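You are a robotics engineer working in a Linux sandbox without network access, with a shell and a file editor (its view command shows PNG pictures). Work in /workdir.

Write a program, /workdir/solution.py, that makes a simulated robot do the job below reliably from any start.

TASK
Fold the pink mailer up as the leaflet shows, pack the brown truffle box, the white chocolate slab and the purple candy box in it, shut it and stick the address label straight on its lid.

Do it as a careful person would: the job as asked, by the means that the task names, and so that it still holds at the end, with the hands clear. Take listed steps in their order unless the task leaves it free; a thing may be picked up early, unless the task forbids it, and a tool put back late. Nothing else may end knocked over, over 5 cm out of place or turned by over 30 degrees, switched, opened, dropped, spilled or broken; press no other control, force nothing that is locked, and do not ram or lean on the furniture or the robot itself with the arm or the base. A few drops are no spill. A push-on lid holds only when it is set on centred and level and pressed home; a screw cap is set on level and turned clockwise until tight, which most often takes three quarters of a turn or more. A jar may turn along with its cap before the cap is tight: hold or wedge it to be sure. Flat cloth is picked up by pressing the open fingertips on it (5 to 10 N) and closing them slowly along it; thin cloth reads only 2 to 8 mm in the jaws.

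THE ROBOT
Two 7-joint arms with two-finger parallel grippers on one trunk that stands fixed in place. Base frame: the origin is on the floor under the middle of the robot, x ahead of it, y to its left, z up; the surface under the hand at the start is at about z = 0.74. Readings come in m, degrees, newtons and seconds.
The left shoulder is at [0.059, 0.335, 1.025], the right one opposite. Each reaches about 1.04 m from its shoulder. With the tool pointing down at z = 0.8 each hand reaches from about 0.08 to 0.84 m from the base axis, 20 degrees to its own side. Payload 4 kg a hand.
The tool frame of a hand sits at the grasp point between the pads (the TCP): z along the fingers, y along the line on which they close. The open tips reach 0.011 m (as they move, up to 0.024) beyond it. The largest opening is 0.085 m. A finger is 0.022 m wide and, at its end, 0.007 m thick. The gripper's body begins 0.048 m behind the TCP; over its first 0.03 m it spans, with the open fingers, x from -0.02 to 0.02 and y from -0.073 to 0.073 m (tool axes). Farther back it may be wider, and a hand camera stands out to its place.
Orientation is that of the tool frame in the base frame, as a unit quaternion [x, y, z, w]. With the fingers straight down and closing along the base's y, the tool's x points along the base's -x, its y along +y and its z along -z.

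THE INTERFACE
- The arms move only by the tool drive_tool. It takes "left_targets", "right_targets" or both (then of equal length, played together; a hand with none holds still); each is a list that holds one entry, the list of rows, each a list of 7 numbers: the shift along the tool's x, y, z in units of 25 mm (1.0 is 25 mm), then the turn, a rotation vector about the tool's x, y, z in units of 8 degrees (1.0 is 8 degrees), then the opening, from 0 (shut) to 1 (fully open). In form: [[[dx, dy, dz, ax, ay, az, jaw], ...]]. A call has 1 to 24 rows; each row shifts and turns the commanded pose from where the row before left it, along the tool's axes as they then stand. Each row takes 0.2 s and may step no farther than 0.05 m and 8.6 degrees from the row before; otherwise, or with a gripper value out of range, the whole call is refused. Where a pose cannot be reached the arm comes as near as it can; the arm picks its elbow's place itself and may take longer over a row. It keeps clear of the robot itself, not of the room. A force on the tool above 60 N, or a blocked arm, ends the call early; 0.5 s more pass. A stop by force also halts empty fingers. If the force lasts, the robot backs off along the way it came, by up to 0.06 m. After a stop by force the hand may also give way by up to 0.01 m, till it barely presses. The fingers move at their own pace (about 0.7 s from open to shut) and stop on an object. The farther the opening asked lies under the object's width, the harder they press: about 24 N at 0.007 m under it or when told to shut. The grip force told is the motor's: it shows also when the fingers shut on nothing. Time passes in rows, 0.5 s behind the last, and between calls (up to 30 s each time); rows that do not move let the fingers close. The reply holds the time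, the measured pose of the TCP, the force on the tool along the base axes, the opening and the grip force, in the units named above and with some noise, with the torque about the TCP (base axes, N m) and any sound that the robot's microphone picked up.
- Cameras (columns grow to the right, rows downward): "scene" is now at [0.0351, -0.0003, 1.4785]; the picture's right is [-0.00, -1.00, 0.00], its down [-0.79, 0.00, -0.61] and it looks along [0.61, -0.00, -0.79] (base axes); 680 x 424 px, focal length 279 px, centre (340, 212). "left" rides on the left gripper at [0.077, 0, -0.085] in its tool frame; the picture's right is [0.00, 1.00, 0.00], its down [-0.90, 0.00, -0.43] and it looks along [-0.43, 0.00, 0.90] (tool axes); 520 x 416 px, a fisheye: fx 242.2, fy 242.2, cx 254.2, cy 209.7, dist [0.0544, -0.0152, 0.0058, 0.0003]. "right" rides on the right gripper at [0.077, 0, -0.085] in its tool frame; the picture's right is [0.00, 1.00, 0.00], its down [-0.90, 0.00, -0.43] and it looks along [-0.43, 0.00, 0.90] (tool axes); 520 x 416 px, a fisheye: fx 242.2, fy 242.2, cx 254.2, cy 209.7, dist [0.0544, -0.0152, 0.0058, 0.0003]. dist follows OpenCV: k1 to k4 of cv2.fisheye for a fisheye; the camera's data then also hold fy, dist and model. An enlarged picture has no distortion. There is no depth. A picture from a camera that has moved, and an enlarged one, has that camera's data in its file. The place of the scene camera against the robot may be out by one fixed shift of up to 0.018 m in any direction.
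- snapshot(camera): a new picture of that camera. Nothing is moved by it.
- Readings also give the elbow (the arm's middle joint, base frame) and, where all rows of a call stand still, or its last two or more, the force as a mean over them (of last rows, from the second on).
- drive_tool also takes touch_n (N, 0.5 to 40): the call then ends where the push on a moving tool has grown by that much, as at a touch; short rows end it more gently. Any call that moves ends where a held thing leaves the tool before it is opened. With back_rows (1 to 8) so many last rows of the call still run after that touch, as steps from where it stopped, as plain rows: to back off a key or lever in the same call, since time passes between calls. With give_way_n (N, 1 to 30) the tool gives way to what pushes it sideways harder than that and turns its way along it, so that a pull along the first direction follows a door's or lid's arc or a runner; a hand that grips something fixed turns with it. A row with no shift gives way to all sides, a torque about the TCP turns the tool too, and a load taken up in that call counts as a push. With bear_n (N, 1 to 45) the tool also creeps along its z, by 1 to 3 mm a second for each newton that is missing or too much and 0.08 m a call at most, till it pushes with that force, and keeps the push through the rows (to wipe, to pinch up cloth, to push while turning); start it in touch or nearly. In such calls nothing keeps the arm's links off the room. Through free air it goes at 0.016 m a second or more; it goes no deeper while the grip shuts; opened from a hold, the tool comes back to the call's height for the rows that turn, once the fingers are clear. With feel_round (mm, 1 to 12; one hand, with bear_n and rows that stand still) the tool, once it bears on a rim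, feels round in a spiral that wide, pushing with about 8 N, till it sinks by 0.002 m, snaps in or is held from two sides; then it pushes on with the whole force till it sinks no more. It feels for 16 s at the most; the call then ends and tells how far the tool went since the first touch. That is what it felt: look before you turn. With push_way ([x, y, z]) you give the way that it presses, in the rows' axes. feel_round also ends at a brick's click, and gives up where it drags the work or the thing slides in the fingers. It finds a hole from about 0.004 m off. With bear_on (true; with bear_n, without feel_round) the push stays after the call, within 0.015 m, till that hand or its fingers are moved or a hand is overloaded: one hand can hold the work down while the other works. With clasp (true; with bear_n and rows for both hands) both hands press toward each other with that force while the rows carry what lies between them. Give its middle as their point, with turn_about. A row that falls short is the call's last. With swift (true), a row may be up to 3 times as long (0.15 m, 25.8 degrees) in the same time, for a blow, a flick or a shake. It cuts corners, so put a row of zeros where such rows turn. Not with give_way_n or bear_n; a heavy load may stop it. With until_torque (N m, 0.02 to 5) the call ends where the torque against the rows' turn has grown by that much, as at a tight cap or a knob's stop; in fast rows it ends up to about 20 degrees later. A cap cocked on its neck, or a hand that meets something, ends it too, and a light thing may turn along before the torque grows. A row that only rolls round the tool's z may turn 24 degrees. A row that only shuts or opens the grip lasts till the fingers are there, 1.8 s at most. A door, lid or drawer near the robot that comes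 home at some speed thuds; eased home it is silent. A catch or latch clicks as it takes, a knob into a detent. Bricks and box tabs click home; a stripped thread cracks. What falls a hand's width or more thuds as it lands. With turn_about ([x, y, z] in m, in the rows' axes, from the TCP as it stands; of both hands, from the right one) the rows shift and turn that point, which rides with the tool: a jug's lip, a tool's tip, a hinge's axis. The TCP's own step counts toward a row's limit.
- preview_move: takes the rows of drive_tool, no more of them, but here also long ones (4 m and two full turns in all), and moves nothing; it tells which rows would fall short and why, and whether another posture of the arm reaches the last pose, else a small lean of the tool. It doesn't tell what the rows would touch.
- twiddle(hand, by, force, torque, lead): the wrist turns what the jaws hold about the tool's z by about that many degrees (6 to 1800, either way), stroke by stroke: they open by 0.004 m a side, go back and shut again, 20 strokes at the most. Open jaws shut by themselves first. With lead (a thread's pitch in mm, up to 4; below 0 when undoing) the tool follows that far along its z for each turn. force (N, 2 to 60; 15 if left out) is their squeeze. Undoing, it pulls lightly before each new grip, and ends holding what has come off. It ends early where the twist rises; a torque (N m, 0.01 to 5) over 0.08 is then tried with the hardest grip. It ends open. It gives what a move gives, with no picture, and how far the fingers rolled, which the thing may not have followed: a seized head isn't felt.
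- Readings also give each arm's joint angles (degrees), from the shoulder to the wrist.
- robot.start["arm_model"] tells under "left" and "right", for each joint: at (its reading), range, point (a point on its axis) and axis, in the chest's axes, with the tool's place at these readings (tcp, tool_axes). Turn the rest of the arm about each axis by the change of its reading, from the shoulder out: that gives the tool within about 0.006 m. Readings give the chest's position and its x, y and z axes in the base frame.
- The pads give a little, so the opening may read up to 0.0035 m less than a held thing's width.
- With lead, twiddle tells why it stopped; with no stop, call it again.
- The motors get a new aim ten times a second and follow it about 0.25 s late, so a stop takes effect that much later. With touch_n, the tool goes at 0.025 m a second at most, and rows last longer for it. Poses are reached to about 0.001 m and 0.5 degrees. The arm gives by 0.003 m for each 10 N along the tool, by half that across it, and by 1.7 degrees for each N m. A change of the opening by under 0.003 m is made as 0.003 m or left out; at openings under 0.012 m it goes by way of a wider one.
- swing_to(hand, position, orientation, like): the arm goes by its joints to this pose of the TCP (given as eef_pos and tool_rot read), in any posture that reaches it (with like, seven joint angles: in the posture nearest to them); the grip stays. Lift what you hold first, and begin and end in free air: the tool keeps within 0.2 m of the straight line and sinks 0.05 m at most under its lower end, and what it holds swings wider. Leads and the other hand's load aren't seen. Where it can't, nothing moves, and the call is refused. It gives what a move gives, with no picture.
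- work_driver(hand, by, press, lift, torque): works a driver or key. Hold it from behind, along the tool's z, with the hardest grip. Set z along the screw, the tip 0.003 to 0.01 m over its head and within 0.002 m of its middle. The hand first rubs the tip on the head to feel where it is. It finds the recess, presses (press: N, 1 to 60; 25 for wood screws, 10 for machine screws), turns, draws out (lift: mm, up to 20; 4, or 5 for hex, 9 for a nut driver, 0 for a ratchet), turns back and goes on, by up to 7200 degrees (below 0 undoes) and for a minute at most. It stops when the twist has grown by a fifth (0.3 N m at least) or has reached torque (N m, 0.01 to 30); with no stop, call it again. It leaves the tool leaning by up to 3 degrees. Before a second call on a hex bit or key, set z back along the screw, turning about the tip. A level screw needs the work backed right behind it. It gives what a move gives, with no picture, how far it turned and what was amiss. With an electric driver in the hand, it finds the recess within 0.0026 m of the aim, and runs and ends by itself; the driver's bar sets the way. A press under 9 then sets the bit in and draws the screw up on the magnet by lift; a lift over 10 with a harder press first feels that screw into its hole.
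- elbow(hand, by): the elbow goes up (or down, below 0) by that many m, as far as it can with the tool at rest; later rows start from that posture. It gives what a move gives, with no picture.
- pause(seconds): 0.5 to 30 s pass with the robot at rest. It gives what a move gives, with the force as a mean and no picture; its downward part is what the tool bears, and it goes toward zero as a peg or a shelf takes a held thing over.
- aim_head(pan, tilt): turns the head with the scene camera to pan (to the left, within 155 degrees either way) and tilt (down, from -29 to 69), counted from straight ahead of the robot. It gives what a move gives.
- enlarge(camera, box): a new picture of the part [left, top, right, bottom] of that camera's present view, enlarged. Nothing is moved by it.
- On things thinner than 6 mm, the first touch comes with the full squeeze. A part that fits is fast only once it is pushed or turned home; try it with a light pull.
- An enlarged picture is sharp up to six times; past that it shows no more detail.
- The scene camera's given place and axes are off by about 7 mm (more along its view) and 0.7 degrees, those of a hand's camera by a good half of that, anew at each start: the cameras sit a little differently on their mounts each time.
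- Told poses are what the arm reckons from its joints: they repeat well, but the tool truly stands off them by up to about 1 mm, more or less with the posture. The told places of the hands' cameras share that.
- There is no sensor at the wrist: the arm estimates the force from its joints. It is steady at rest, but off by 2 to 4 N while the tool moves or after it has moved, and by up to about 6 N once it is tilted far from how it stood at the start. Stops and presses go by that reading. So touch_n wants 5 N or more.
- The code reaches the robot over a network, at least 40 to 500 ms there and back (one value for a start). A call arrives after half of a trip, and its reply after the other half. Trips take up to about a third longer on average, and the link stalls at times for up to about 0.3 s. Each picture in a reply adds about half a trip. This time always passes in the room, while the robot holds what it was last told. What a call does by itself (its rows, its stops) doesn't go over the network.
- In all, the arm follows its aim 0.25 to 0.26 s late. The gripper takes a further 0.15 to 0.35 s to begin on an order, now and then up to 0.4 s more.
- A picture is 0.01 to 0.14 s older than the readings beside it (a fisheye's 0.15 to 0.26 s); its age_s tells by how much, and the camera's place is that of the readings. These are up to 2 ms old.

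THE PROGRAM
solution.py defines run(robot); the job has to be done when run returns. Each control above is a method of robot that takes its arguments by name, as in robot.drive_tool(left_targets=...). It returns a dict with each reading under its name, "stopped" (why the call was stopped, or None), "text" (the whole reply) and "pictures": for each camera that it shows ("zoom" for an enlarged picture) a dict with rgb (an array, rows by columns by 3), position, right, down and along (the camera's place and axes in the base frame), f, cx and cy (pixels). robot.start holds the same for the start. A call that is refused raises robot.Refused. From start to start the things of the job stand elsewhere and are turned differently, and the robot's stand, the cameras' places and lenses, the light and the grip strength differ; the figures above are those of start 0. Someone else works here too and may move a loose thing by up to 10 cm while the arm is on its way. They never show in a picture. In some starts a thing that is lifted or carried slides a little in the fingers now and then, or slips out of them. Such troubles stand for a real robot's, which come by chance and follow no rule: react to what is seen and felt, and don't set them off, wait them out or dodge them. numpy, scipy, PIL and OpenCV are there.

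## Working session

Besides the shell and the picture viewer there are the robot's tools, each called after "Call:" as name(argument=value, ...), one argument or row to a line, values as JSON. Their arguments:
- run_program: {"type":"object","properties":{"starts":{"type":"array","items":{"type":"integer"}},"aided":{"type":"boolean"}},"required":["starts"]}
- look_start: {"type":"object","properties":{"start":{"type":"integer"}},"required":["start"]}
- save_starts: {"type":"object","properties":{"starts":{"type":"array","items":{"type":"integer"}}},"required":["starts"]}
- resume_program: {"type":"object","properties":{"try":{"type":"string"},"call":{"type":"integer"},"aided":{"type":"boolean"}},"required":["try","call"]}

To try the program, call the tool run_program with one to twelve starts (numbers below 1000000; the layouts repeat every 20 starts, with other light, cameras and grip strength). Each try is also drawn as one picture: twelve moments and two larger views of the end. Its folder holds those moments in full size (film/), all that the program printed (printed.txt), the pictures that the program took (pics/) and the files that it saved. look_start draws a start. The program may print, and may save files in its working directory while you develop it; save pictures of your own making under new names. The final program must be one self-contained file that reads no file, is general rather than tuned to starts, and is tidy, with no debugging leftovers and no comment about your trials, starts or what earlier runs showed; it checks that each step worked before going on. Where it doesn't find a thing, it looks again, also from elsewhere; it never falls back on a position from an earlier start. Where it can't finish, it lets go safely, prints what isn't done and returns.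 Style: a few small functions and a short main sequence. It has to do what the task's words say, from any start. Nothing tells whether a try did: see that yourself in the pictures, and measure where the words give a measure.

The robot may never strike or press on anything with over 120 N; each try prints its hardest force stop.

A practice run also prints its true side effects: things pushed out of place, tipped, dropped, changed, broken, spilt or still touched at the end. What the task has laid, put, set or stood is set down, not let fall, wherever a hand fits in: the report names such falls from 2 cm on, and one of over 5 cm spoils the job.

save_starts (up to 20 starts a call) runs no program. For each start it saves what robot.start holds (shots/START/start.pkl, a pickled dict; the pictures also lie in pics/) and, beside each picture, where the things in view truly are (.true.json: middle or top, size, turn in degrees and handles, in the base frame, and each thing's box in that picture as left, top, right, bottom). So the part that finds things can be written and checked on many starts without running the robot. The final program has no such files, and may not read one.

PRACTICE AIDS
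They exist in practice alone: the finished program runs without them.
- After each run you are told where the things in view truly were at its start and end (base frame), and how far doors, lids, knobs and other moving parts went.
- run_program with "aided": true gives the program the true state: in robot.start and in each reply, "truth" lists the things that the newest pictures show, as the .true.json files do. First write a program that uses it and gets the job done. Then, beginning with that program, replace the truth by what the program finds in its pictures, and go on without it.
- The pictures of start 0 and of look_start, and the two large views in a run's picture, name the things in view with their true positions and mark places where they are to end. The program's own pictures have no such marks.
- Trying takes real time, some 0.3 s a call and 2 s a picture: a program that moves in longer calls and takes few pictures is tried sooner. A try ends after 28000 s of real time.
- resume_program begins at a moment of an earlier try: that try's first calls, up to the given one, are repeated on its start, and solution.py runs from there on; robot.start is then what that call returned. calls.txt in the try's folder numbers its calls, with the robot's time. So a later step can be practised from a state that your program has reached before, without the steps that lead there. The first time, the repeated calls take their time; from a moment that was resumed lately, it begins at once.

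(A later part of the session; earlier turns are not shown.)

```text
truly, at the end (base frame, m): pink mailer middle [0.503, -0.015, 0.749], turned -89.0 degrees; brown truffle box middle [0.509, -0.072, 0.76], turned 1.0 degrees; pink mailer inside top [0.507, -0.015, 0.751], turned -89.0 degrees; white chocolate slab middle [0.507, 0.018, 0.759], turned 2.0 degrees; purple candy box middle [0.514, -0.023, 0.76], turned 2.0 degrees; address label middle [0.463, -0.34, 0.823], turned -90.0 degrees; label feeder middle [0.521, -0.34, 0.785], turned -90.0 degrees; red checked napkin middle [0.693, 0.513, 0.76], its own corners [[0.588, 0.536, 0.741], [0.643, 0.462, 0.741], [0.654, 0.433, 0.741], [0.805, 0.583, 0.741]], 26% lying open; pink t-shirt middle [0.666, -0.579, 0.772], its own corners (two of the hem, then the upper outer ends) [[0.67, -0.658, 0.741], [0.662, -0.586, 0.741], [0.764, -0.53, 0.741], [0.589, -0.634, 0.741]], the middle of its top edge [0.688, -0.495, 0.745], 20% lying open; pink mailer right wall top middle [0.505, -0.105, 0.812], turned to 91.9 degrees (shut 90.0, open 0.0); pink mailer right lid wing middle [0.502, -0.094, 0.801], turned to 95.7 degrees (shut 90.0, open 0.0); pink mailer right outer wall middle [0.505, -0.108, 0.781], turned to 89.6 degrees (shut 90.0, open 0.0); pink mailer right inner wall middle [0.505, -0.101, 0.781], turned to 87.4 degrees (shut 90.0, open 0.0); pink mailer left wall top middle [0.501, 0.076, 0.813], turned to 89.3 degrees (shut 90.0, open 0.0); pink mailer left lid wing middle [0.498, 0.065, 0.801], turned to 95.8 degrees (shut 90.0, open 0.0); pink mailer left outer wall middle [0.501, 0.079, 0.781], turned to 89.6 degrees (shut 90.0, open 0.0)
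truly, parts that move: pink mailer right outer wall turns from 90 (shut) to 0 (open) degrees: 0 at the start, -0.1 to 90 on the way, 89.6 at the end; pink mailer front wall turns from 90 (shut) to 0 (open) degrees: 0 at the start, 0 to 89.9 on the way, 89.3 at the end; pink mailer right front ear turns from 90 (shut) to 0 (open) degrees: -0 at the start, -0 to 155.9 on the way, 89.5 at the end; pink mailer right wall top turns from 90 (shut) to 0 (open) degrees: -0 at the start, -0 to 98.6 on the way, 91.9 at the end; pink mailer back wall turns from 90 (shut) to 0 (open) degrees: -0 at the start, -0 to 162.6 on the way, 90.4 at the end; pink mailer right back ear turns from 90 (shut) to 0 (open) degrees: 0 at the start, -39.3 to 172 on the way, 89.5 at the end; pink mailer right inner wall turns from 90 (shut) to 0 (open) degrees: -0 at the start, -0 to 109.1 on the way, 87.4 at the end; pink mailer left outer wall turns from 90 (shut) to 0 (open) degrees: 0 at the start, -6.8 to 90.2 on the way, 89.6 at the end
Stopped: the lid does not go home. Not done: shut it, stick the label on.

start 87: the program ran to its end; ended at 528 s after 208 calls; force stops 0; side effects: none; picture: runs/060_start87/film.png
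truly, at the start (base frame, m): pink mailer middle [0.415, -0.02, 0.749], turned -90.0 degrees; brown truffle box middle [0.345, 0.344, 0.757], turned -25.0 degrees; pink mailer inside top [0.419, -0.02, 0.751], turned -90.0 degrees; white chocolate slab middle [0.477, 0.354, 0.756], turned 89.0 degrees; purple candy box middle [0.488, 0.261, 0.757], turned -34.0 degrees; address label middle [0.463, -0.34, 0.824], turned -90.0 degrees; pink mailer right outer wall middle [0.415, -0.145, 0.749], turned to 0.0 degrees (shut 90.0, open 0.0); pink mailer right back ear middle [0.502, -0.135, 0.749], turned to 0.0 degrees (shut 90.0, open 0.0); pink mailer left inner wall middle [0.415, 0.174, 0.749], turned to -0.0 degrees (shut 90.0, open 0.0); pink mailer right wall top middle [0.415, -0.18, 0.749], turned to -0.0 degrees (shut 90.0, open 0.0); pink mailer right inner wall middle [0.415, -0.214, 0.749], turned to -0.0 degrees (shut 90.0, open 0.0); pink mailer back wall middle [0.503, -0.02, 0.749], turned to -0.0 degrees (shut 90.0, open 0.0); pink mailer left wall top middle [0.415, 0.14, 0.749], turned to -0.0 degrees (shut 90.0, open 0.0); pink mailer right front ear middle [0.328, -0.135, 0.749], turned to -0.0 degrees (shut 90.0, open 0.0); parcel board middle [0.51, -0.02, 0.744], turned -90.0 degrees; pink mailer right lid wing middle [0.59, -0.125, 0.749], turned to 0.0 degrees (shut 90.0, open 0.0)
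truly, at the end (base frame, m): pink mailer inside top [0.513, -0.026, 0.751], turned -88.0 degrees; address label middle [0.512, -0.046, 0.812], turned -87.0 degrees; label feeder middle [0.522, -0.34, 0.785], turned -90.0 degrees; red checked napkin middle [0.693, 0.513, 0.76], its own corners [[0.588, 0.536, 0.741], [0.643, 0.462, 0.741], [0.654, 0.433, 0.741], [0.805, 0.583, 0.741]], 26% lying open; pink t-shirt middle [0.666, -0.579, 0.772], its own corners (two of the hem, then the upper outer ends) [[0.67, -0.658, 0.741], [0.662, -0.586, 0.741], [0.764, -0.53, 0.741], [0.589, -0.634, 0.741]], the middle of its top edge [0.688, -0.495, 0.745], 20% lying open; pink mailer right wall top middle [0.513, -0.116, 0.812], turned to 92.4 degrees (shut 90.0, open 0.0); pink mailer right outer wall middle [0.513, -0.12, 0.781], turned to 89.6 degrees (shut 90.0, open 0.0); pink mailer right inner wall middle [0.512, -0.113, 0.781], turned to 87.0 degrees (shut 90.0, open 0.0); pink mailer right lid wing middle [0.513, -0.108, 0.787], turned to 91.2 degrees (shut 90.0, open 0.0); pink mailer left wall top middle [0.506, 0.064, 0.812], turned to 92.5 degrees (shut 90.0, open 0.0); pink mailer left outer wall middle [0.505, 0.067, 0.781], turned to 89.6 degrees (shut 90.0, open 0.0); pink mailer left inner wall middle [0.506, 0.06, 0.781], turned to 86.9 degrees (shut 90.0, open 0.0); pink mailer lid middle [0.51, -0.026, 0.81], turned to 91.5 degrees (shut 90.0, open 0.0)
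truly, parts that move: pink mailer right outer wall turns from 90 (shut) to 0 (open) degrees: 0 at the start, 0 to 90.1 on the way, 89.6 at the end; pink mailer right back ear turns from 90 (shut) to 0 (open) degrees: 0 at the start, -39.6 to 172 on the way, 89.5 at the end; pink mailer left inner wall turns from 90 (shut) to 0 (open) degrees: -0 at the start, -0 to 110 on the way, 86.9 at the end; pink mailer right wall top turns from 90 (shut) to 0 (open) degrees: -0 at the start, -0 to 98.7 on the way, 92.4 at the end; pink mailer right inner wall turns from 90 (shut) to 0 (open) degrees: -0 at the start, -0 to 108.9 on the way, 87 at the end; pink mailer back wall turns from 90 (shut) to 0 (open) degrees: -0 at the start, -0.1 to 162.5 on the way, 90.9 at the end; pink mailer left wall top turns from 90 (shut) to 0 (open) degrees: -0 at the start, -1 to 98.9 on the way, 92.5 at the end; pink mailer right front ear turns from 90 (shut) to 0 (open) degrees: -0 at the start, -0 to 157.6 on the way, 89.5 at the end

start 89: the program ran to its end; ended at 493 s after 208 calls; force stops 0; side effects: none; picture: runs/060_start89/film.png
truly, at the start (base frame, m): pink mailer middle [0.549, -0.051, 0.749], turned 0.0 degrees; brown truffle box middle [0.639, 0.343, 0.757], turned 98.0 degrees; pink mailer inside top [0.549, -0.047, 0.751], turned 0.0 degrees; white chocolate slab middle [0.476, 0.308, 0.756], turned -105.0 degrees; purple candy box middle [0.374, 0.26, 0.757], turned 17.0 degrees; address label middle [0.513, -0.34, 0.824], turned -90.0 degrees; pink mailer tuck flap middle [0.547, 0.206, 0.749], turned to 0.0 degrees (shut 90.0, open 0.0); pink mailer left lid wing middle [0.443, 0.123, 0.749], turned to 0.0 degrees (shut 90.0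, open 0.0); pink mailer left front ear middle [0.435, -0.138, 0.749], turned to -0.0 degrees (shut 90.0, open 0.0); pink mailer left outer wall middle [0.424, -0.052, 0.749], turned to -0.0 degrees (shut 90.0, open 0.0); pink mailer lid middle [0.548, 0.124, 0.749], turned to 0.0 degrees (shut 90.0, open 0.0); pink mailer left wall top middle [0.389, -0.052, 0.749], turned to -0.0 degrees (shut 90.0, open 0.0); pink mailer left inner wall middle [0.355, -0.052, 0.749], turned to -0.0 degrees (shut 90.0, open 0.0); pink mailer front wall middle [0.55, -0.138, 0.749], turned to 0.0 degrees (shut 90.0, open 0.0); pink mailer left back ear middle [0.433, 0.035, 0.749], turned to 0.0 degrees (shut 90.0, open 0.0); parcel board middle [0.56, -0.02, 0.744], turned -90.0 degrees
truly, at the end (base frame, m): pink mailer inside top [0.509, -0.025, 0.751], turned -88.0 degrees; address label middle [0.511, -0.045, 0.812], turned -86.0 degrees; label feeder middle [0.571, -0.34, 0.785], turned -90.0 degrees; pink mailer right wall top middle [0.508, -0.115, 0.812], turned to 90.7 degrees (shut 90.0, open 0.0); red checked napkin middle [0.743, 0.513, 0.76], its own corners [[0.638, 0.537, 0.741], [0.693, 0.462, 0.741], [0.704, 0.434, 0.741], [0.854, 0.583, 0.741]], 26% lying open; pink t-shirt middle [0.716, -0.579, 0.772], its own corners (two of the hem, then the upper outer ends) [[0.721, -0.658, 0.741], [0.712, -0.586, 0.741], [0.814, -0.529, 0.741], [0.639, -0.633, 0.741]], the middle of its top edge [0.738, -0.495, 0.745], 20% lying open; pink mailer right outer wall middle [0.508, -0.118, 0.781], turned to 89.6 degrees (shut 90.0, open 0.0); pink mailer right lid wing middle [0.509, -0.107, 0.787], turned to 90.7 degrees (shut 90.0, open 0.0); pink mailer right inner wall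 middle [0.508, -0.111, 0.781], turned to 88.6 degrees (shut 90.0, open 0.0); pink mailer left wall top middle [0.501, 0.065, 0.812], turned to 92.6 degrees (shut 90.0, open 0.0); pink mailer left outer wall middle [0.501, 0.068, 0.781], turned to 89.6 degrees (shut 90.0, open 0.0); pink mailer left inner wall middle [0.502, 0.061, 0.781], turned to 86.8 degrees (shut 90.0, open 0.0); pink mailer lid middle [0.505, -0.025, 0.81], turned to 91.5 degrees (shut 90.0, open 0.0)
truly, parts that move: pink mailer tuck flap turns from 90 (shut) to 0 (open) degrees: 0 at the start, -0.7 to 112.4 on the way, 88.1 at the end; pink mailer left lid wing turns from 90 (shut) to 0 (open) degrees: 0 at the start, -0.1 to 150.3 on the way, 95.9 at the end; pink mailer left front ear turns from 90 (shut) to 0 (open) degrees: -0 at the start, -0 to 154.4 on the way, 89.5 at the end; pink mailer left outer wall turns from 90 (shut) to 0 (open) degrees: -0 at the start, -5.9 to 90.2 on the way, 89.6 at the end; pink mailer lid turns from 90 (shut) to 0 (open) degrees: 0 at the start, -0.7 to 91.5 on the way, 91.5 at the end; pink mailer left wall top turns from 90 (shut) to 0 (open) degrees: -0 at the start, -0 to 98.6 on the way, 92.6 at the end; pink mailer left inner wall turns from 90 (shut) to 0 (open) degrees: -0 at the start, -0 to 109.2 on the way, 86.8 at the end; pink mailer front wall turns from 90 (shut) to 0 (open) degrees: 0 at the start, 0 to 89.7 on the way, 89.3 at the end

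start 94: the program ran to its end; ended at 508 s after 213 calls; force stops 0; side effects: none; picture: runs/060_start94/film.png
truly, at the start (base frame, m): pink mailer middle [0.393, -0.07, 0.749], turned -70.0 degrees; brown truffle box middle [0.298, 0.215, 0.757], turned 148.0 degrees; pink mailer inside top [0.397, -0.069, 0.751], turned -70.0 degrees; white chocolate slab middle [0.455, 0.206, 0.756], turned 161.0 degrees; purple candy box middle [0.548, 0.308, 0.757], turned 22.0 degrees; address label middle [0.413, -0.39, 0.824], turned -90.0 degrees; pink mailer left lid wing middle [0.522, 0.088, 0.749], turned to 0.0 degrees (shut 90.0, open 0.0); pink mailer right outer wall middle [0.436, -0.188, 0.749], turned to 0.0 degrees (shut 90.0, open 0.0); pink mailer right wall top middle [0.447, -0.22, 0.749], turned to -0.0 degrees (shut 90.0, open 0.0); pink mailer left back ear middle [0.435, 0.068, 0.749], turned to 0.0 degrees (shut 90.0, open 0.0); pink mailer right back ear middle [0.514, -0.149, 0.749], turned to 0.0 degrees (shut 90.0, open 0.0); pink mailer right front ear middle [0.351, -0.208, 0.749], turned to -0.0 degrees (shut 90.0, open 0.0); pink mailer right inner wall middle [0.459, -0.253, 0.749], turned to -0.0 degrees (shut 90.0, open 0.0); parcel board middle [0.46, -0.07, 0.744], turned -90.0 degrees; pink mailer back wall middle [0.476, -0.04, 0.749], turned to -0.0 degrees (shut 90.0, open 0.0); pink mailer left inner wall middle [0.327, 0.113, 0.749], turned to -0.0 degrees (shut 90.0, open 0.0)
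truly, at the end (base frame, m): pink mailer inside top [0.51, -0.07, 0.751], turned -89.0 degrees; address label middle [0.514, -0.09, 0.812], turned -87.0 degrees; label feeder middle [0.471, -0.39, 0.785], turned -90.0 degrees; red checked napkin middle [0.643, 0.463, 0.76], its own corners [[0.538, 0.486, 0.741], [0.593, 0.412, 0.741], [0.604, 0.383, 0.741], [0.755, 0.533, 0.741]], 26% lying open; pink mailer right wall top middle [0.508, -0.16, 0.812], turned to 92.5 degrees (shut 90.0, open 0.0); pink mailer right outer wall middle [0.508, -0.164, 0.781], turned to 89.6 degrees (shut 90.0, open 0.0); pink mailer right lid wing middle [0.509, -0.152, 0.787], turned to 91.3 degrees (shut 90.0, open 0.0); pink mailer right inner wall middle [0.508, -0.156, 0.781], turned to 86.8 degrees (shut 90.0, open 0.0); pink t-shirt middle [0.616, -0.629, 0.772], its own corners (two of the hem, then the upper outer ends) [[0.62, -0.708, 0.741], [0.612, -0.636, 0.741], [0.714, -0.58, 0.741], [0.539, -0.684, 0.741]], the middle of its top edge [0.638, -0.545, 0.745], 20% lying open; pink mailer lid middle [0.507, -0.07, 0.81], turned to 91.5 degrees (shut 90.0, open 0.0); pink mailer back wall middle [0.562, -0.069, 0.781], turned to 90.9 degrees (shut 90.0, open 0.0); pink mailer front wall middle [0.449, -0.071, 0.781], turned to 89.3 degrees (shut 90.0, open 0.0); pink mailer tuck flap middle [0.452, -0.071, 0.78], turned to 88.1 degrees (shut 90.0, open 0.0); pink mailer left wall top middle [0.504, 0.02, 0.812], turned to 91.1 degrees (shut 90.0, open 0.0); parcel board middle [0.461, -0.07, 0.744], turned -90.0 degrees
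truly, parts that move: pink mailer left lid wing turns from 90 (shut) to 0 (open) degrees: 0 at the start, -0.2 to 151.5 on the way, 96.5 at the end; pink mailer right outer wall turns from 90 (shut) to 0 (open) degrees: 0 at the start, -0.2 to 90.4 on the way, 89.6 at the end; pink mailer right wall top turns from 90 (shut) to 0 (open) degrees: -0 at the start, -0 to 98.7 on the way, 92.5 at the end; pink mailer left back ear turns from 90 (shut) to 0 (open) degrees: 0 at the start, -78 to 166.5 on the way, 89.5 at the end; pink mailer right back ear turns from 90 (shut) to 0 (open) degrees: 0 at the start, -39.1 to 170.1 on the way, 89.5 at the end; pink mailer right front ear turns from 90 (shut) to 0 (open) degrees: -0 at the start, -0 to 161 on the way, 89.5 at the end; pink mailer right inner wall turns from 90 (shut) to 0 (open) degrees: -0 at the start, -0 to 109.4 on the way, 86.8 at the end; pink mailer back wall turns from 90 (shut) to 0 (open) degrees: -0 at the start, -0 to 162.5 on the way, 90.9 at the end

start 95: the program ran to its end; ended at 578 s after 218 calls; force stops 0; side effects: none; picture: runs/060_start95/film.png
truly, at the start (base frame, m): pink mailer middle [0.513, -0.005, 0.749], turned -101.0 degrees; brown truffle box middle [0.562, 0.281, 0.757], turned 8.0 degrees; pink mailer inside top [0.517, -0.006, 0.751], turned -101.0 degrees; white chocolate slab middle [0.656, 0.334, 0.756], turned -84.0 degrees; purple candy box middle [0.367, 0.314, 0.757], turned -38.0 degrees; address label middle [0.518, -0.326, 0.824], turned -90.0 degrees; pink mailer right wall top middle [0.483, -0.162, 0.749], turned to -0.0 degrees (shut 90.0, open 0.0); pink mailer right inner wall middle [0.476, -0.196, 0.749], turned to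 -0.0 degrees (shut 90.0, open 0.0); pink mailer right outer wall middle [0.489, -0.128, 0.749], turned to 0.0 degrees (shut 90.0, open 0.0); pink mailer right back ear middle [0.576, -0.134, 0.749], turned to 0.0 degrees (shut 90.0, open 0.0); label feeder middle [0.576, -0.326, 0.785], turned -90.0 degrees; pink mailer left inner wall middle [0.549, 0.186, 0.749], turned to -0.0 degrees (shut 90.0, open 0.0); pink mailer right front ear middle [0.406, -0.102, 0.749], turned to -0.0 degrees (shut 90.0, open 0.0); pink mailer left wall top middle [0.542, 0.152, 0.749], turned to -0.0 degrees (shut 90.0, open 0.0); pink mailer left front ear middle [0.449, 0.124, 0.749], turned to -0.0 degrees (shut 90.0, open 0.0); pink mailer right lid wing middle [0.665, -0.141, 0.749], turned to 0.0 degrees (shut 90.0, open 0.0)
truly, at the end (base frame, m): pink mailer inside top [0.509, -0.018, 0.751], turned -88.0 degrees; address label middle [0.51, -0.039, 0.812], turned -88.0 degrees; label feeder middle [0.577, -0.326, 0.785], turned -90.0 degrees; pink mailer right wall top middle [0.508, -0.109, 0.812], turned to 91.5 degrees (shut 90.0, open 0.0); red checked napkin middle [0.743, 0.513, 0.76], its own corners [[0.638, 0.537, 0.741], [0.693, 0.462, 0.741], [0.704, 0.434, 0.741], [0.854, 0.583, 0.741]], 26% lying open; pink t-shirt middle [0.716, -0.579, 0.772], its own corners (two of the hem, then the upper outer ends) [[0.721, -0.658, 0.741], [0.712, -0.586, 0.741], [0.814, -0.529, 0.741], [0.639, -0.633, 0.741]], the middle of its top edge [0.738, -0.495, 0.745], 20% lying open; pink mailer right outer wall middle [0.508, -0.112, 0.781], turned to 89.6 degrees (shut 90.0, open 0.0); pink mailer right inner wall middle [0.508, -0.105, 0.781], turned to 87.8 degrees (shut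 90.0, open 0.0); pink mailer right lid wing middle [0.509, -0.099, 0.787], turned to 92.4 degrees (shut 90.0, open 0.0); pink mailer left wall top middle [0.503, 0.072, 0.812], turned to 92.0 degrees (shut 90.0, open 0.0); pink mailer left outer wall middle [0.503, 0.075, 0.781], turned to 89.6 degrees (shut 90.0, open 0.0); pink mailer left inner wall middle [0.503, 0.068, 0.781], turned to 87.3 degrees (shut 90.0, open 0.0); pink mailer left lid wing middle [0.504, 0.061, 0.787], turned to 96.6 degrees (shut 90.0, open 0.0); pink mailer lid middle [0.506, -0.018, 0.81], turned to 91.5 degrees (shut 90.0, open 0.0)
truly, parts that move: pink mailer right wall top turns from 90 (shut) to 0 (open) degrees: -0 at the start, -0 to 98.8 on the way, 91.5 at the end; pink mailer right inner wall turns from 90 (shut) to 0 (open) degrees: -0 at the start, -0 to 108.6 on the way, 87.8 at the end; pink mailer right outer wall turns from 90 (shut) to 0 (open) degrees: 0 at the start, -0.1 to 90.4 on the way, 89.6 at the end; pink mailer right back ear turns from 90 (shut) to 0 (open) degrees: 0 at the start, -40 to 170.3 on the way, 89.5 at the end; pink mailer left inner wall turns from 90 (shut) to 0 (open) degrees: -0 at the start, -0 to 108.5 on the way, 87.3 at the end; pink mailer right front ear turns from 90 (shut) to 0 (open) degrees: -0 at the start, -0 to 160.6 on the way, 89.5 at the end; pink mailer left wall top turns from 90 (shut) to 0 (open) degrees: -0 at the start, -0.2 to 98.8 on the way, 92 at the end; pink mailer left front ear turns from 90 (shut) to 0 (open) degrees: -0 at the start, -0 to 156.1 on the way, 89.5 at the end
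```

```bash
cd /workdir; cp -r src old/src_1600; ls; cat sl.sh; wc -l src/*
```

```text
dev
lg.sh
mk.sh
old
pics
runs
shots
sl.sh
solution.py
src
start0
#!/bin/bash
# shut log, short
sed -E 's/ (LBE|LFE|LIW|LOW|LWT|RBE|RFE|RIW|ROW|RWT|FW|BW)=[0-9-]+//g' runs/$1*/log.txt | sed -n '/^\(flap\|deep\)/,$p' | cut -c1-170
  229 src/a_motion.py
   56 src/b_shape.py
  170 src/c_see.py
  177 src/d_scene.py
  394 src/e_fold.py
  239 src/f_pack.py
  162 src/g_shut.py
   78 src/h_label.py
   24 src/i_main.py
 1529 total
```

```bash
cd /workdir; cat src/g_shut.py; ./sl.sh 060_start85
```

```text
class Lid(Frame):
    """The lid, tilted forward from upright: z runs up it from its hinge, x out of its outer face."""

    def __init__(self, box, tilt):
        super().__init__(box.point(HALF_X + 0.001, 0, BACK + CARD / 2), box.yaw)
        self.R = self.R @ turn((0, 1, 0), -tilt)

    def edge_grip(self, width, back=0.0):
        """The left hand round the lid's edge, from beyond its flat wing."""
        R = attitude(90, 60, 90)
        return self.pose(vec(0, WING_Y - 0.018, 0.076) - back * R[:, 2], R, width)

    def flap_grip(self, angle, width, back=0.0):
        R = turn((0, 1, 0), -angle) @ attitude(-90, 6, -90)
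        up, forward = polar(0.022, angle)
        return self.pose(vec(-forward, 0, LID + up) - back * R[:, 2], R, width)

    def wing(self, hand, angle, width=0.0, gap=0.0):
        """The front finger's tip against the outside of a wing that stands at this angle."""
        side = SIDE[hand]
        out, forward = polar(np.interp(angle, [100, 180], [0.04, 0.026]), angle) + polar(CARD / 2 + gap, angle - 90)
        spot = (0.011, side * (width / 2 + np.interp(angle, [80, 100], [0.0065, 0])), finger_reach(width))
        return self.pose((-forward, side * (WING_Y + out), 0.077), attitude(90 * side, 60, 90 * side), width, spot)

    def fork(self, hand="left", width=0.016, back=0.0):
        """A hand round the lid and its bent wing, whose spring holds the lid against the outer finger."""
        R = attitude(90 * SIDE[hand], 60, 90 * SIDE[hand])
        return self.pose(vec(-max(width - CARD, 0.002) / 2, SIDE[hand] * (WING_Y - 0.018), 0.068) - back * R[:, 2], R, width)

    def bending(self, hand):
        """The way on which a hand takes the wing on its side round, till it has it and the lid between its fingers."""
        return [self.wing(hand, 0, 0.05, 0.012), *[self.wing(hand, t, np.interp(t, [105, 144], [0.05, 0.026])) for t in (*range(0, 121, 15), 132, 144)]]

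    def flap(self, angle, lean, radius=0.04, gap=0.0):
        """The right hand's shut tip against the outside of the flap; its wrist leans forward from the lid's plane."""
        up, forward = polar(radius, angle) + polar(CARD / 2 + gap, angle - 90)
        edge = np.interp(angle - lean, [75, 105], [0.011, -0.011])
        return self.pose((-forward, 0.042, LID + up), turn((0, 1, 0), -lean) @ attitude(0, 6, -90), 0, (edge, 0, TIP))

    def top(self, gap):
        """The right hand's shut tip on the lid, near its free edge."""
        return self.point(CARD / 2, -0.005, 0.09) + (0, 0, gap + 0.002), attitude(self.yaw, 8, self.yaw - 90), 0


def take_lid(arms, box):
    """Pinches the lid by its left edge and presses the mailer down by it."""
    lid = Lid(box, 0)
    arms.expect("", FW=90, BW=90, L=0, TF=10, **{c + k: 90 for c in "LR" for k in ("OW", "WT", "IW", "FE", "BE")})  #dev
    arms.fly({"left": [box.pose((-0.02, 0.2, 0.19), attitude(50, 35, 90), 0.04), lid.edge_grip(0.04, 0.18)]})
    arms.swing("left", lid.edge_grip(0.04, 0.18), ELBOW_OUT)
    arms.expect("L LLW")  #dev
    arms.go("left", lid.edge_grip(0.04, 0.04), lid.edge_grip(0.03), *stay(lid.edge_grip(0), 1.0), raised(lid.edge_grip(0), -0.006))
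    arms.log("deep")  #dev
    if not arms.holds("left", CARD):
        raise Failed("no hold on the lid")


def crease_flap(arms, box):
    lid = Lid(box, 0)
    arms.fly({"right": [lid.flap_grip(10, 0, 0.12), raised(lid.flap(-10, 0, 0.045, 0.004), 0.025)]})
    arms.expect("LLW L TF")  #dev
    arms.go("right", *[lid.flap(t, np.interp(t, [60, 110], [0, 10]), 0.045)
                       for t in (-10, 10, 25, 40, 55, 70, 85, 100, 110, 110, 110, 110, 85, 60, 35)])
    arms.log("frest")  #dev
    arms.expect("LLW L", TF=55)  #dev


def crease_wing(arms, box):
    """Squeezes the right wing onto the lid for a moment, from where it springs back to a right angle."""
    lid = Lid(box, 0)
    way = [box.pose((0.05, -0.06, 0.26), attitude(-60, 30, -90), 0.05), box.pose((0.095, -0.175, 0.165), attitude(-90, 60, -90))]
    arms.fly({"right": way})
    arms.expect("LLW L RLW")  #dev
    arms.go("right", *lid.bending("right"), lid.fork("right"), *stay(lid.fork("right", 0), 0.6))
    arms.log("squeezed")  #dev
    squeezed = arms.holds("right", 2 * CARD)
    arms.go("right", lid.fork("right"), *lid.bending("right")[:5:-1], lid.wing("right", 75, 0.05, 0.02))
    arms.log("rrest")  #dev
    arms.expect("LLW L", RLW=92)  #dev
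    if not squeezed:
        raise Failed("the right wing does not fold in")


def fork_lid(arms, box):
    """Steadies the lid by its flap, while the left hand lets go of it and takes it again with its wing bent in."""
    lid = Lid(box, 0)
    arms.fly({"right": [box.pose((-0.01, -0.12, 0.22), attitude(-90, 35, -110), 0.05), lid.flap_grip(38, 0.05, 0.06)]})
    arms.expect("LLW L TF")  #dev
    arms.go("right", lid.flap_grip(38, 0.05), *stay(lid.flap_grip(38, 0), 1.0))
    arms.log("flap")  #dev
    if not arms.holds("right", CARD):
        raise Failed("no hold on the flap")
    arms.move({"left": [*stay(lid.edge_grip(0.02), 0.8), lid.edge_grip(0.02, 0.1), box.pose((0.095, 0.175, 0.165), attitude(90, 60, 90), 0.05)],
               "right": [raised(lid.flap_grip(38, 0), -0.005)]})
    arms.log("off")  #dev
    arms.go("left", *lid.bending("left"), *stay(lid.fork(), 0.4))
    arms.log("forked")  #dev
    arms.go("right", lid.flap_grip(38, 0), *jaws(0.04, 0.6), lid.flap_grip(38, 0.04, 0.06))
    arms.log("free")  #dev


def lower_lid(arms, box):
    """Lowers the lid till both wings are between the side walls; the firm grip is brief, as it deepens the wing's crease."""
    arms.expect("LLW L", LLW=148)  #dev
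    arms.fly({"right": [box.pose((-0.01, -0.12, 0.22), attitude(-90, 35, -110), 0), Lid(box, 0).wing("right", 80, 0, 0.02)]})
    arms.expect("LLW L RLW TF")  #dev
    tilts = (0, 0, *range(0, 49, 6))
    arms.move({"left": [*[Lid(box, t).fork(width=0) for t in tilts], Lid(box, 48).fork()], "right": [Lid(box, t).wing("right", 99) for t in tilts]})
    arms.log("lowered")  #dev
    arms.expect("LLW L RLW", L=48, RLW=90, TF=55)  #dev
    arms.go("right", Lid(box, 48).wing("right", 90, 0, 0.015), Lid(box, 48).wing("right", 80, 0, 0.025))


def tuck_flap(arms, box):
    """Bends the flap in and lowers the lid till the flap's edge is behind the front wall."""
    lid = Lid(box, 48)
    arms.fly({"right": [box.pose((-0.03, -0.11, 0.17), attitude(-50, 30, -90), 0), raised(lid.flap(40, -32), 0.025)]})
    arms.log("at flap")  #dev
    arms.expect("LLW L RLW TF")  #dev
    arms.go("right", *[lid.flap(t, -28, np.interp(t, [70, 120], [0.04, 0.032])) for t in (40, 55, 70, 85, 100, 110, 120)])
    arms.log("f120")  #dev
    steps = ((54, 120, 0.031), (60, 120, 0.029), (65, 117, 0.026), (69, 112, 0.022))
    arms.move({"left": [Lid(box, t).fork() for t, _, _ in steps], "right": [Lid(box, t).flap(angle, 18 - t, radius) for t, angle, radius in steps]})
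    arms.log("in")  #dev


def press_lid(arms, box):
    """Takes the lid over from the left hand and presses it home; tells whether it went all the way."""
    lid = Lid(box, 68)
    arms.go("right", lid.flap(100, -52, 0.016, 0.004), raised(lid.flap(100, -56, 0.016, 0.004), 0.035), lid.top(0.02), lid.top(0.003), lid.top(0))
    arms.log("on top")  #dev
    arms.go("left", *[lid.fork(back=back) for back in (0, 0.008, 0.016, 0.024, 0.032, 0.05)],
            box.pose((-0.02, 0.14, 0.12), attitude(60, 50, 100)), box.pose((0, 0.18, 0.16), attitude(50, 25, 100)))
    arms.log("out")  #dev
    arms.go("right", *[Lid(box, t).top(0) for t in (72, 76, 80, 84, 88, 90)], *stay(Lid(box, 90).top(-0.008), 2.0))
    arms.log("pressed")  #dev
    home = box.local(arms.tip("right"))[2] < HEIGHT - 0.0005
    arms.go("right", *[Lid(box, 90).top(gap) for gap in (0.002, 0.03, 0.08)])
    arms.fly({"right": [parked("right")]})
    return home


def look_at_lid(scene):
    return scene.approach("left", MAILER, lambda box: {"left": viewing("left", box.point(0, 0, HEIGHT), box.yaw + 10, 0.23)})


def shut(arms, scene):
    box = scene.box
    take_lid(arms, box)
    crease_flap(arms, box)
    crease_wing(arms, box)
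    fork_lid(arms, box)
    lower_lid(arms, box)
    tuck_flap(arms, box)
    if not press_lid(arms, box):
        raise Failed("the lid does not go home")
    scene.folds.update({"lid": (91, 2), "flap": (90, 0), "left wing": (92, 0), "right wing": (92, 0)})
    arms.expect("", L=90, TF=90, LLW=90, RLW=90)  #dev
    look_at_lid(scene)
    arms.log("shut")  #dev
deep     t422 l 58,63,140 F-3,3,8 w2.8 | d1,-0,1 y-0 TF=12
frest    t429 l 58,63,140 F-3,3,10 w3.2 r 43,42,212 F-0,1,-2 w0.0 | d1,-0,2 y-0 TF=54
squeezed t436 l 58,63,140 F-3,2,10 w3.2 r 57,-63,132 F-0,2,0 w6.0 | d0,-0,2 y-0 RLW=172 TF=54
rrest    t439 l 57,63,140 F-3,2,8 w2.8 r 56,-116,131 F-0,0,-0 w50.0 | d0,-0,1 y-0 RLW=94 TF=54
flap     t445 l 57,63,140 F-3,1,8 w2.8 r 44,1,191 F-2,2,-1 w2.8 | d0,-0,1 y-0 RLW=94 TF=38
off      t448 l 95,175,164 F-4,2,1 w50.0 r 46,1,191 F-2,1,5 w3.2 | d0,-0,1 y-0 RLW=94 TF=40
forked   t451 l 51,63,132 F-2,-0,-1 w17.2 r 45,1,191 F-2,1,6 w3.2 | d0,-0,1 y-0 LLW=149 RLW=94 TF=40
free     t454 l 51,64,132 F-3,1,-1 w16.8 r 8,-6,238 F-2,2,-2 w40.0 | d1,-0,1 y-0 LLW=148 RLW=94 TF=41
lowered  t460 l 2,64,106 F-2,1,3 w16.8 r -19,-82,81 F1,-1,-0 w0.0 | d0,-0,1 y1 LLW=148 RLW=101
at flap  t463 l 2,64,105 F-2,-0,2 w17.2 r -52,43,170 F-1,1,-1 w0.0 | d0,-0,1 y1 LLW=148 L=45 TF=41
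f120     t465 l 3,64,106 F-1,1,1 w17.2 r -44,43,103 F-5,2,0 w0.0 | d2,-0,1 y-0 LLW=148 L=46 TF=117
in       t467 l -8,64,85 F-0,2,5 w17.2 r -58,43,76 F-4,2,-0 w0.0 | d3,-0,1 y1 LLW=147 L=66 TF=108
on top   t468 l -8,64,84 F-1,1,4 w15.6 r -24,-4,104 F-1,3,1 w0.0 | d3,-0,1 y1 LLW=150 L=67 RLW=94 TF=104
out      t472 l -0,180,159 F-1,1,-0 w16.0 r -25,-4,103 F-0,2,0 w0.0 | d2,1,1 y1 LLW=96 L=68 RLW=94 TF=104
pressed  t476 l -1,180,159 F-2,0,-0 w16.0 r -30,-3,84 F-3,-9,44 w0.0 | d2,1,1 y1 LLW=96 L=78 RLW=95 TF=99
```

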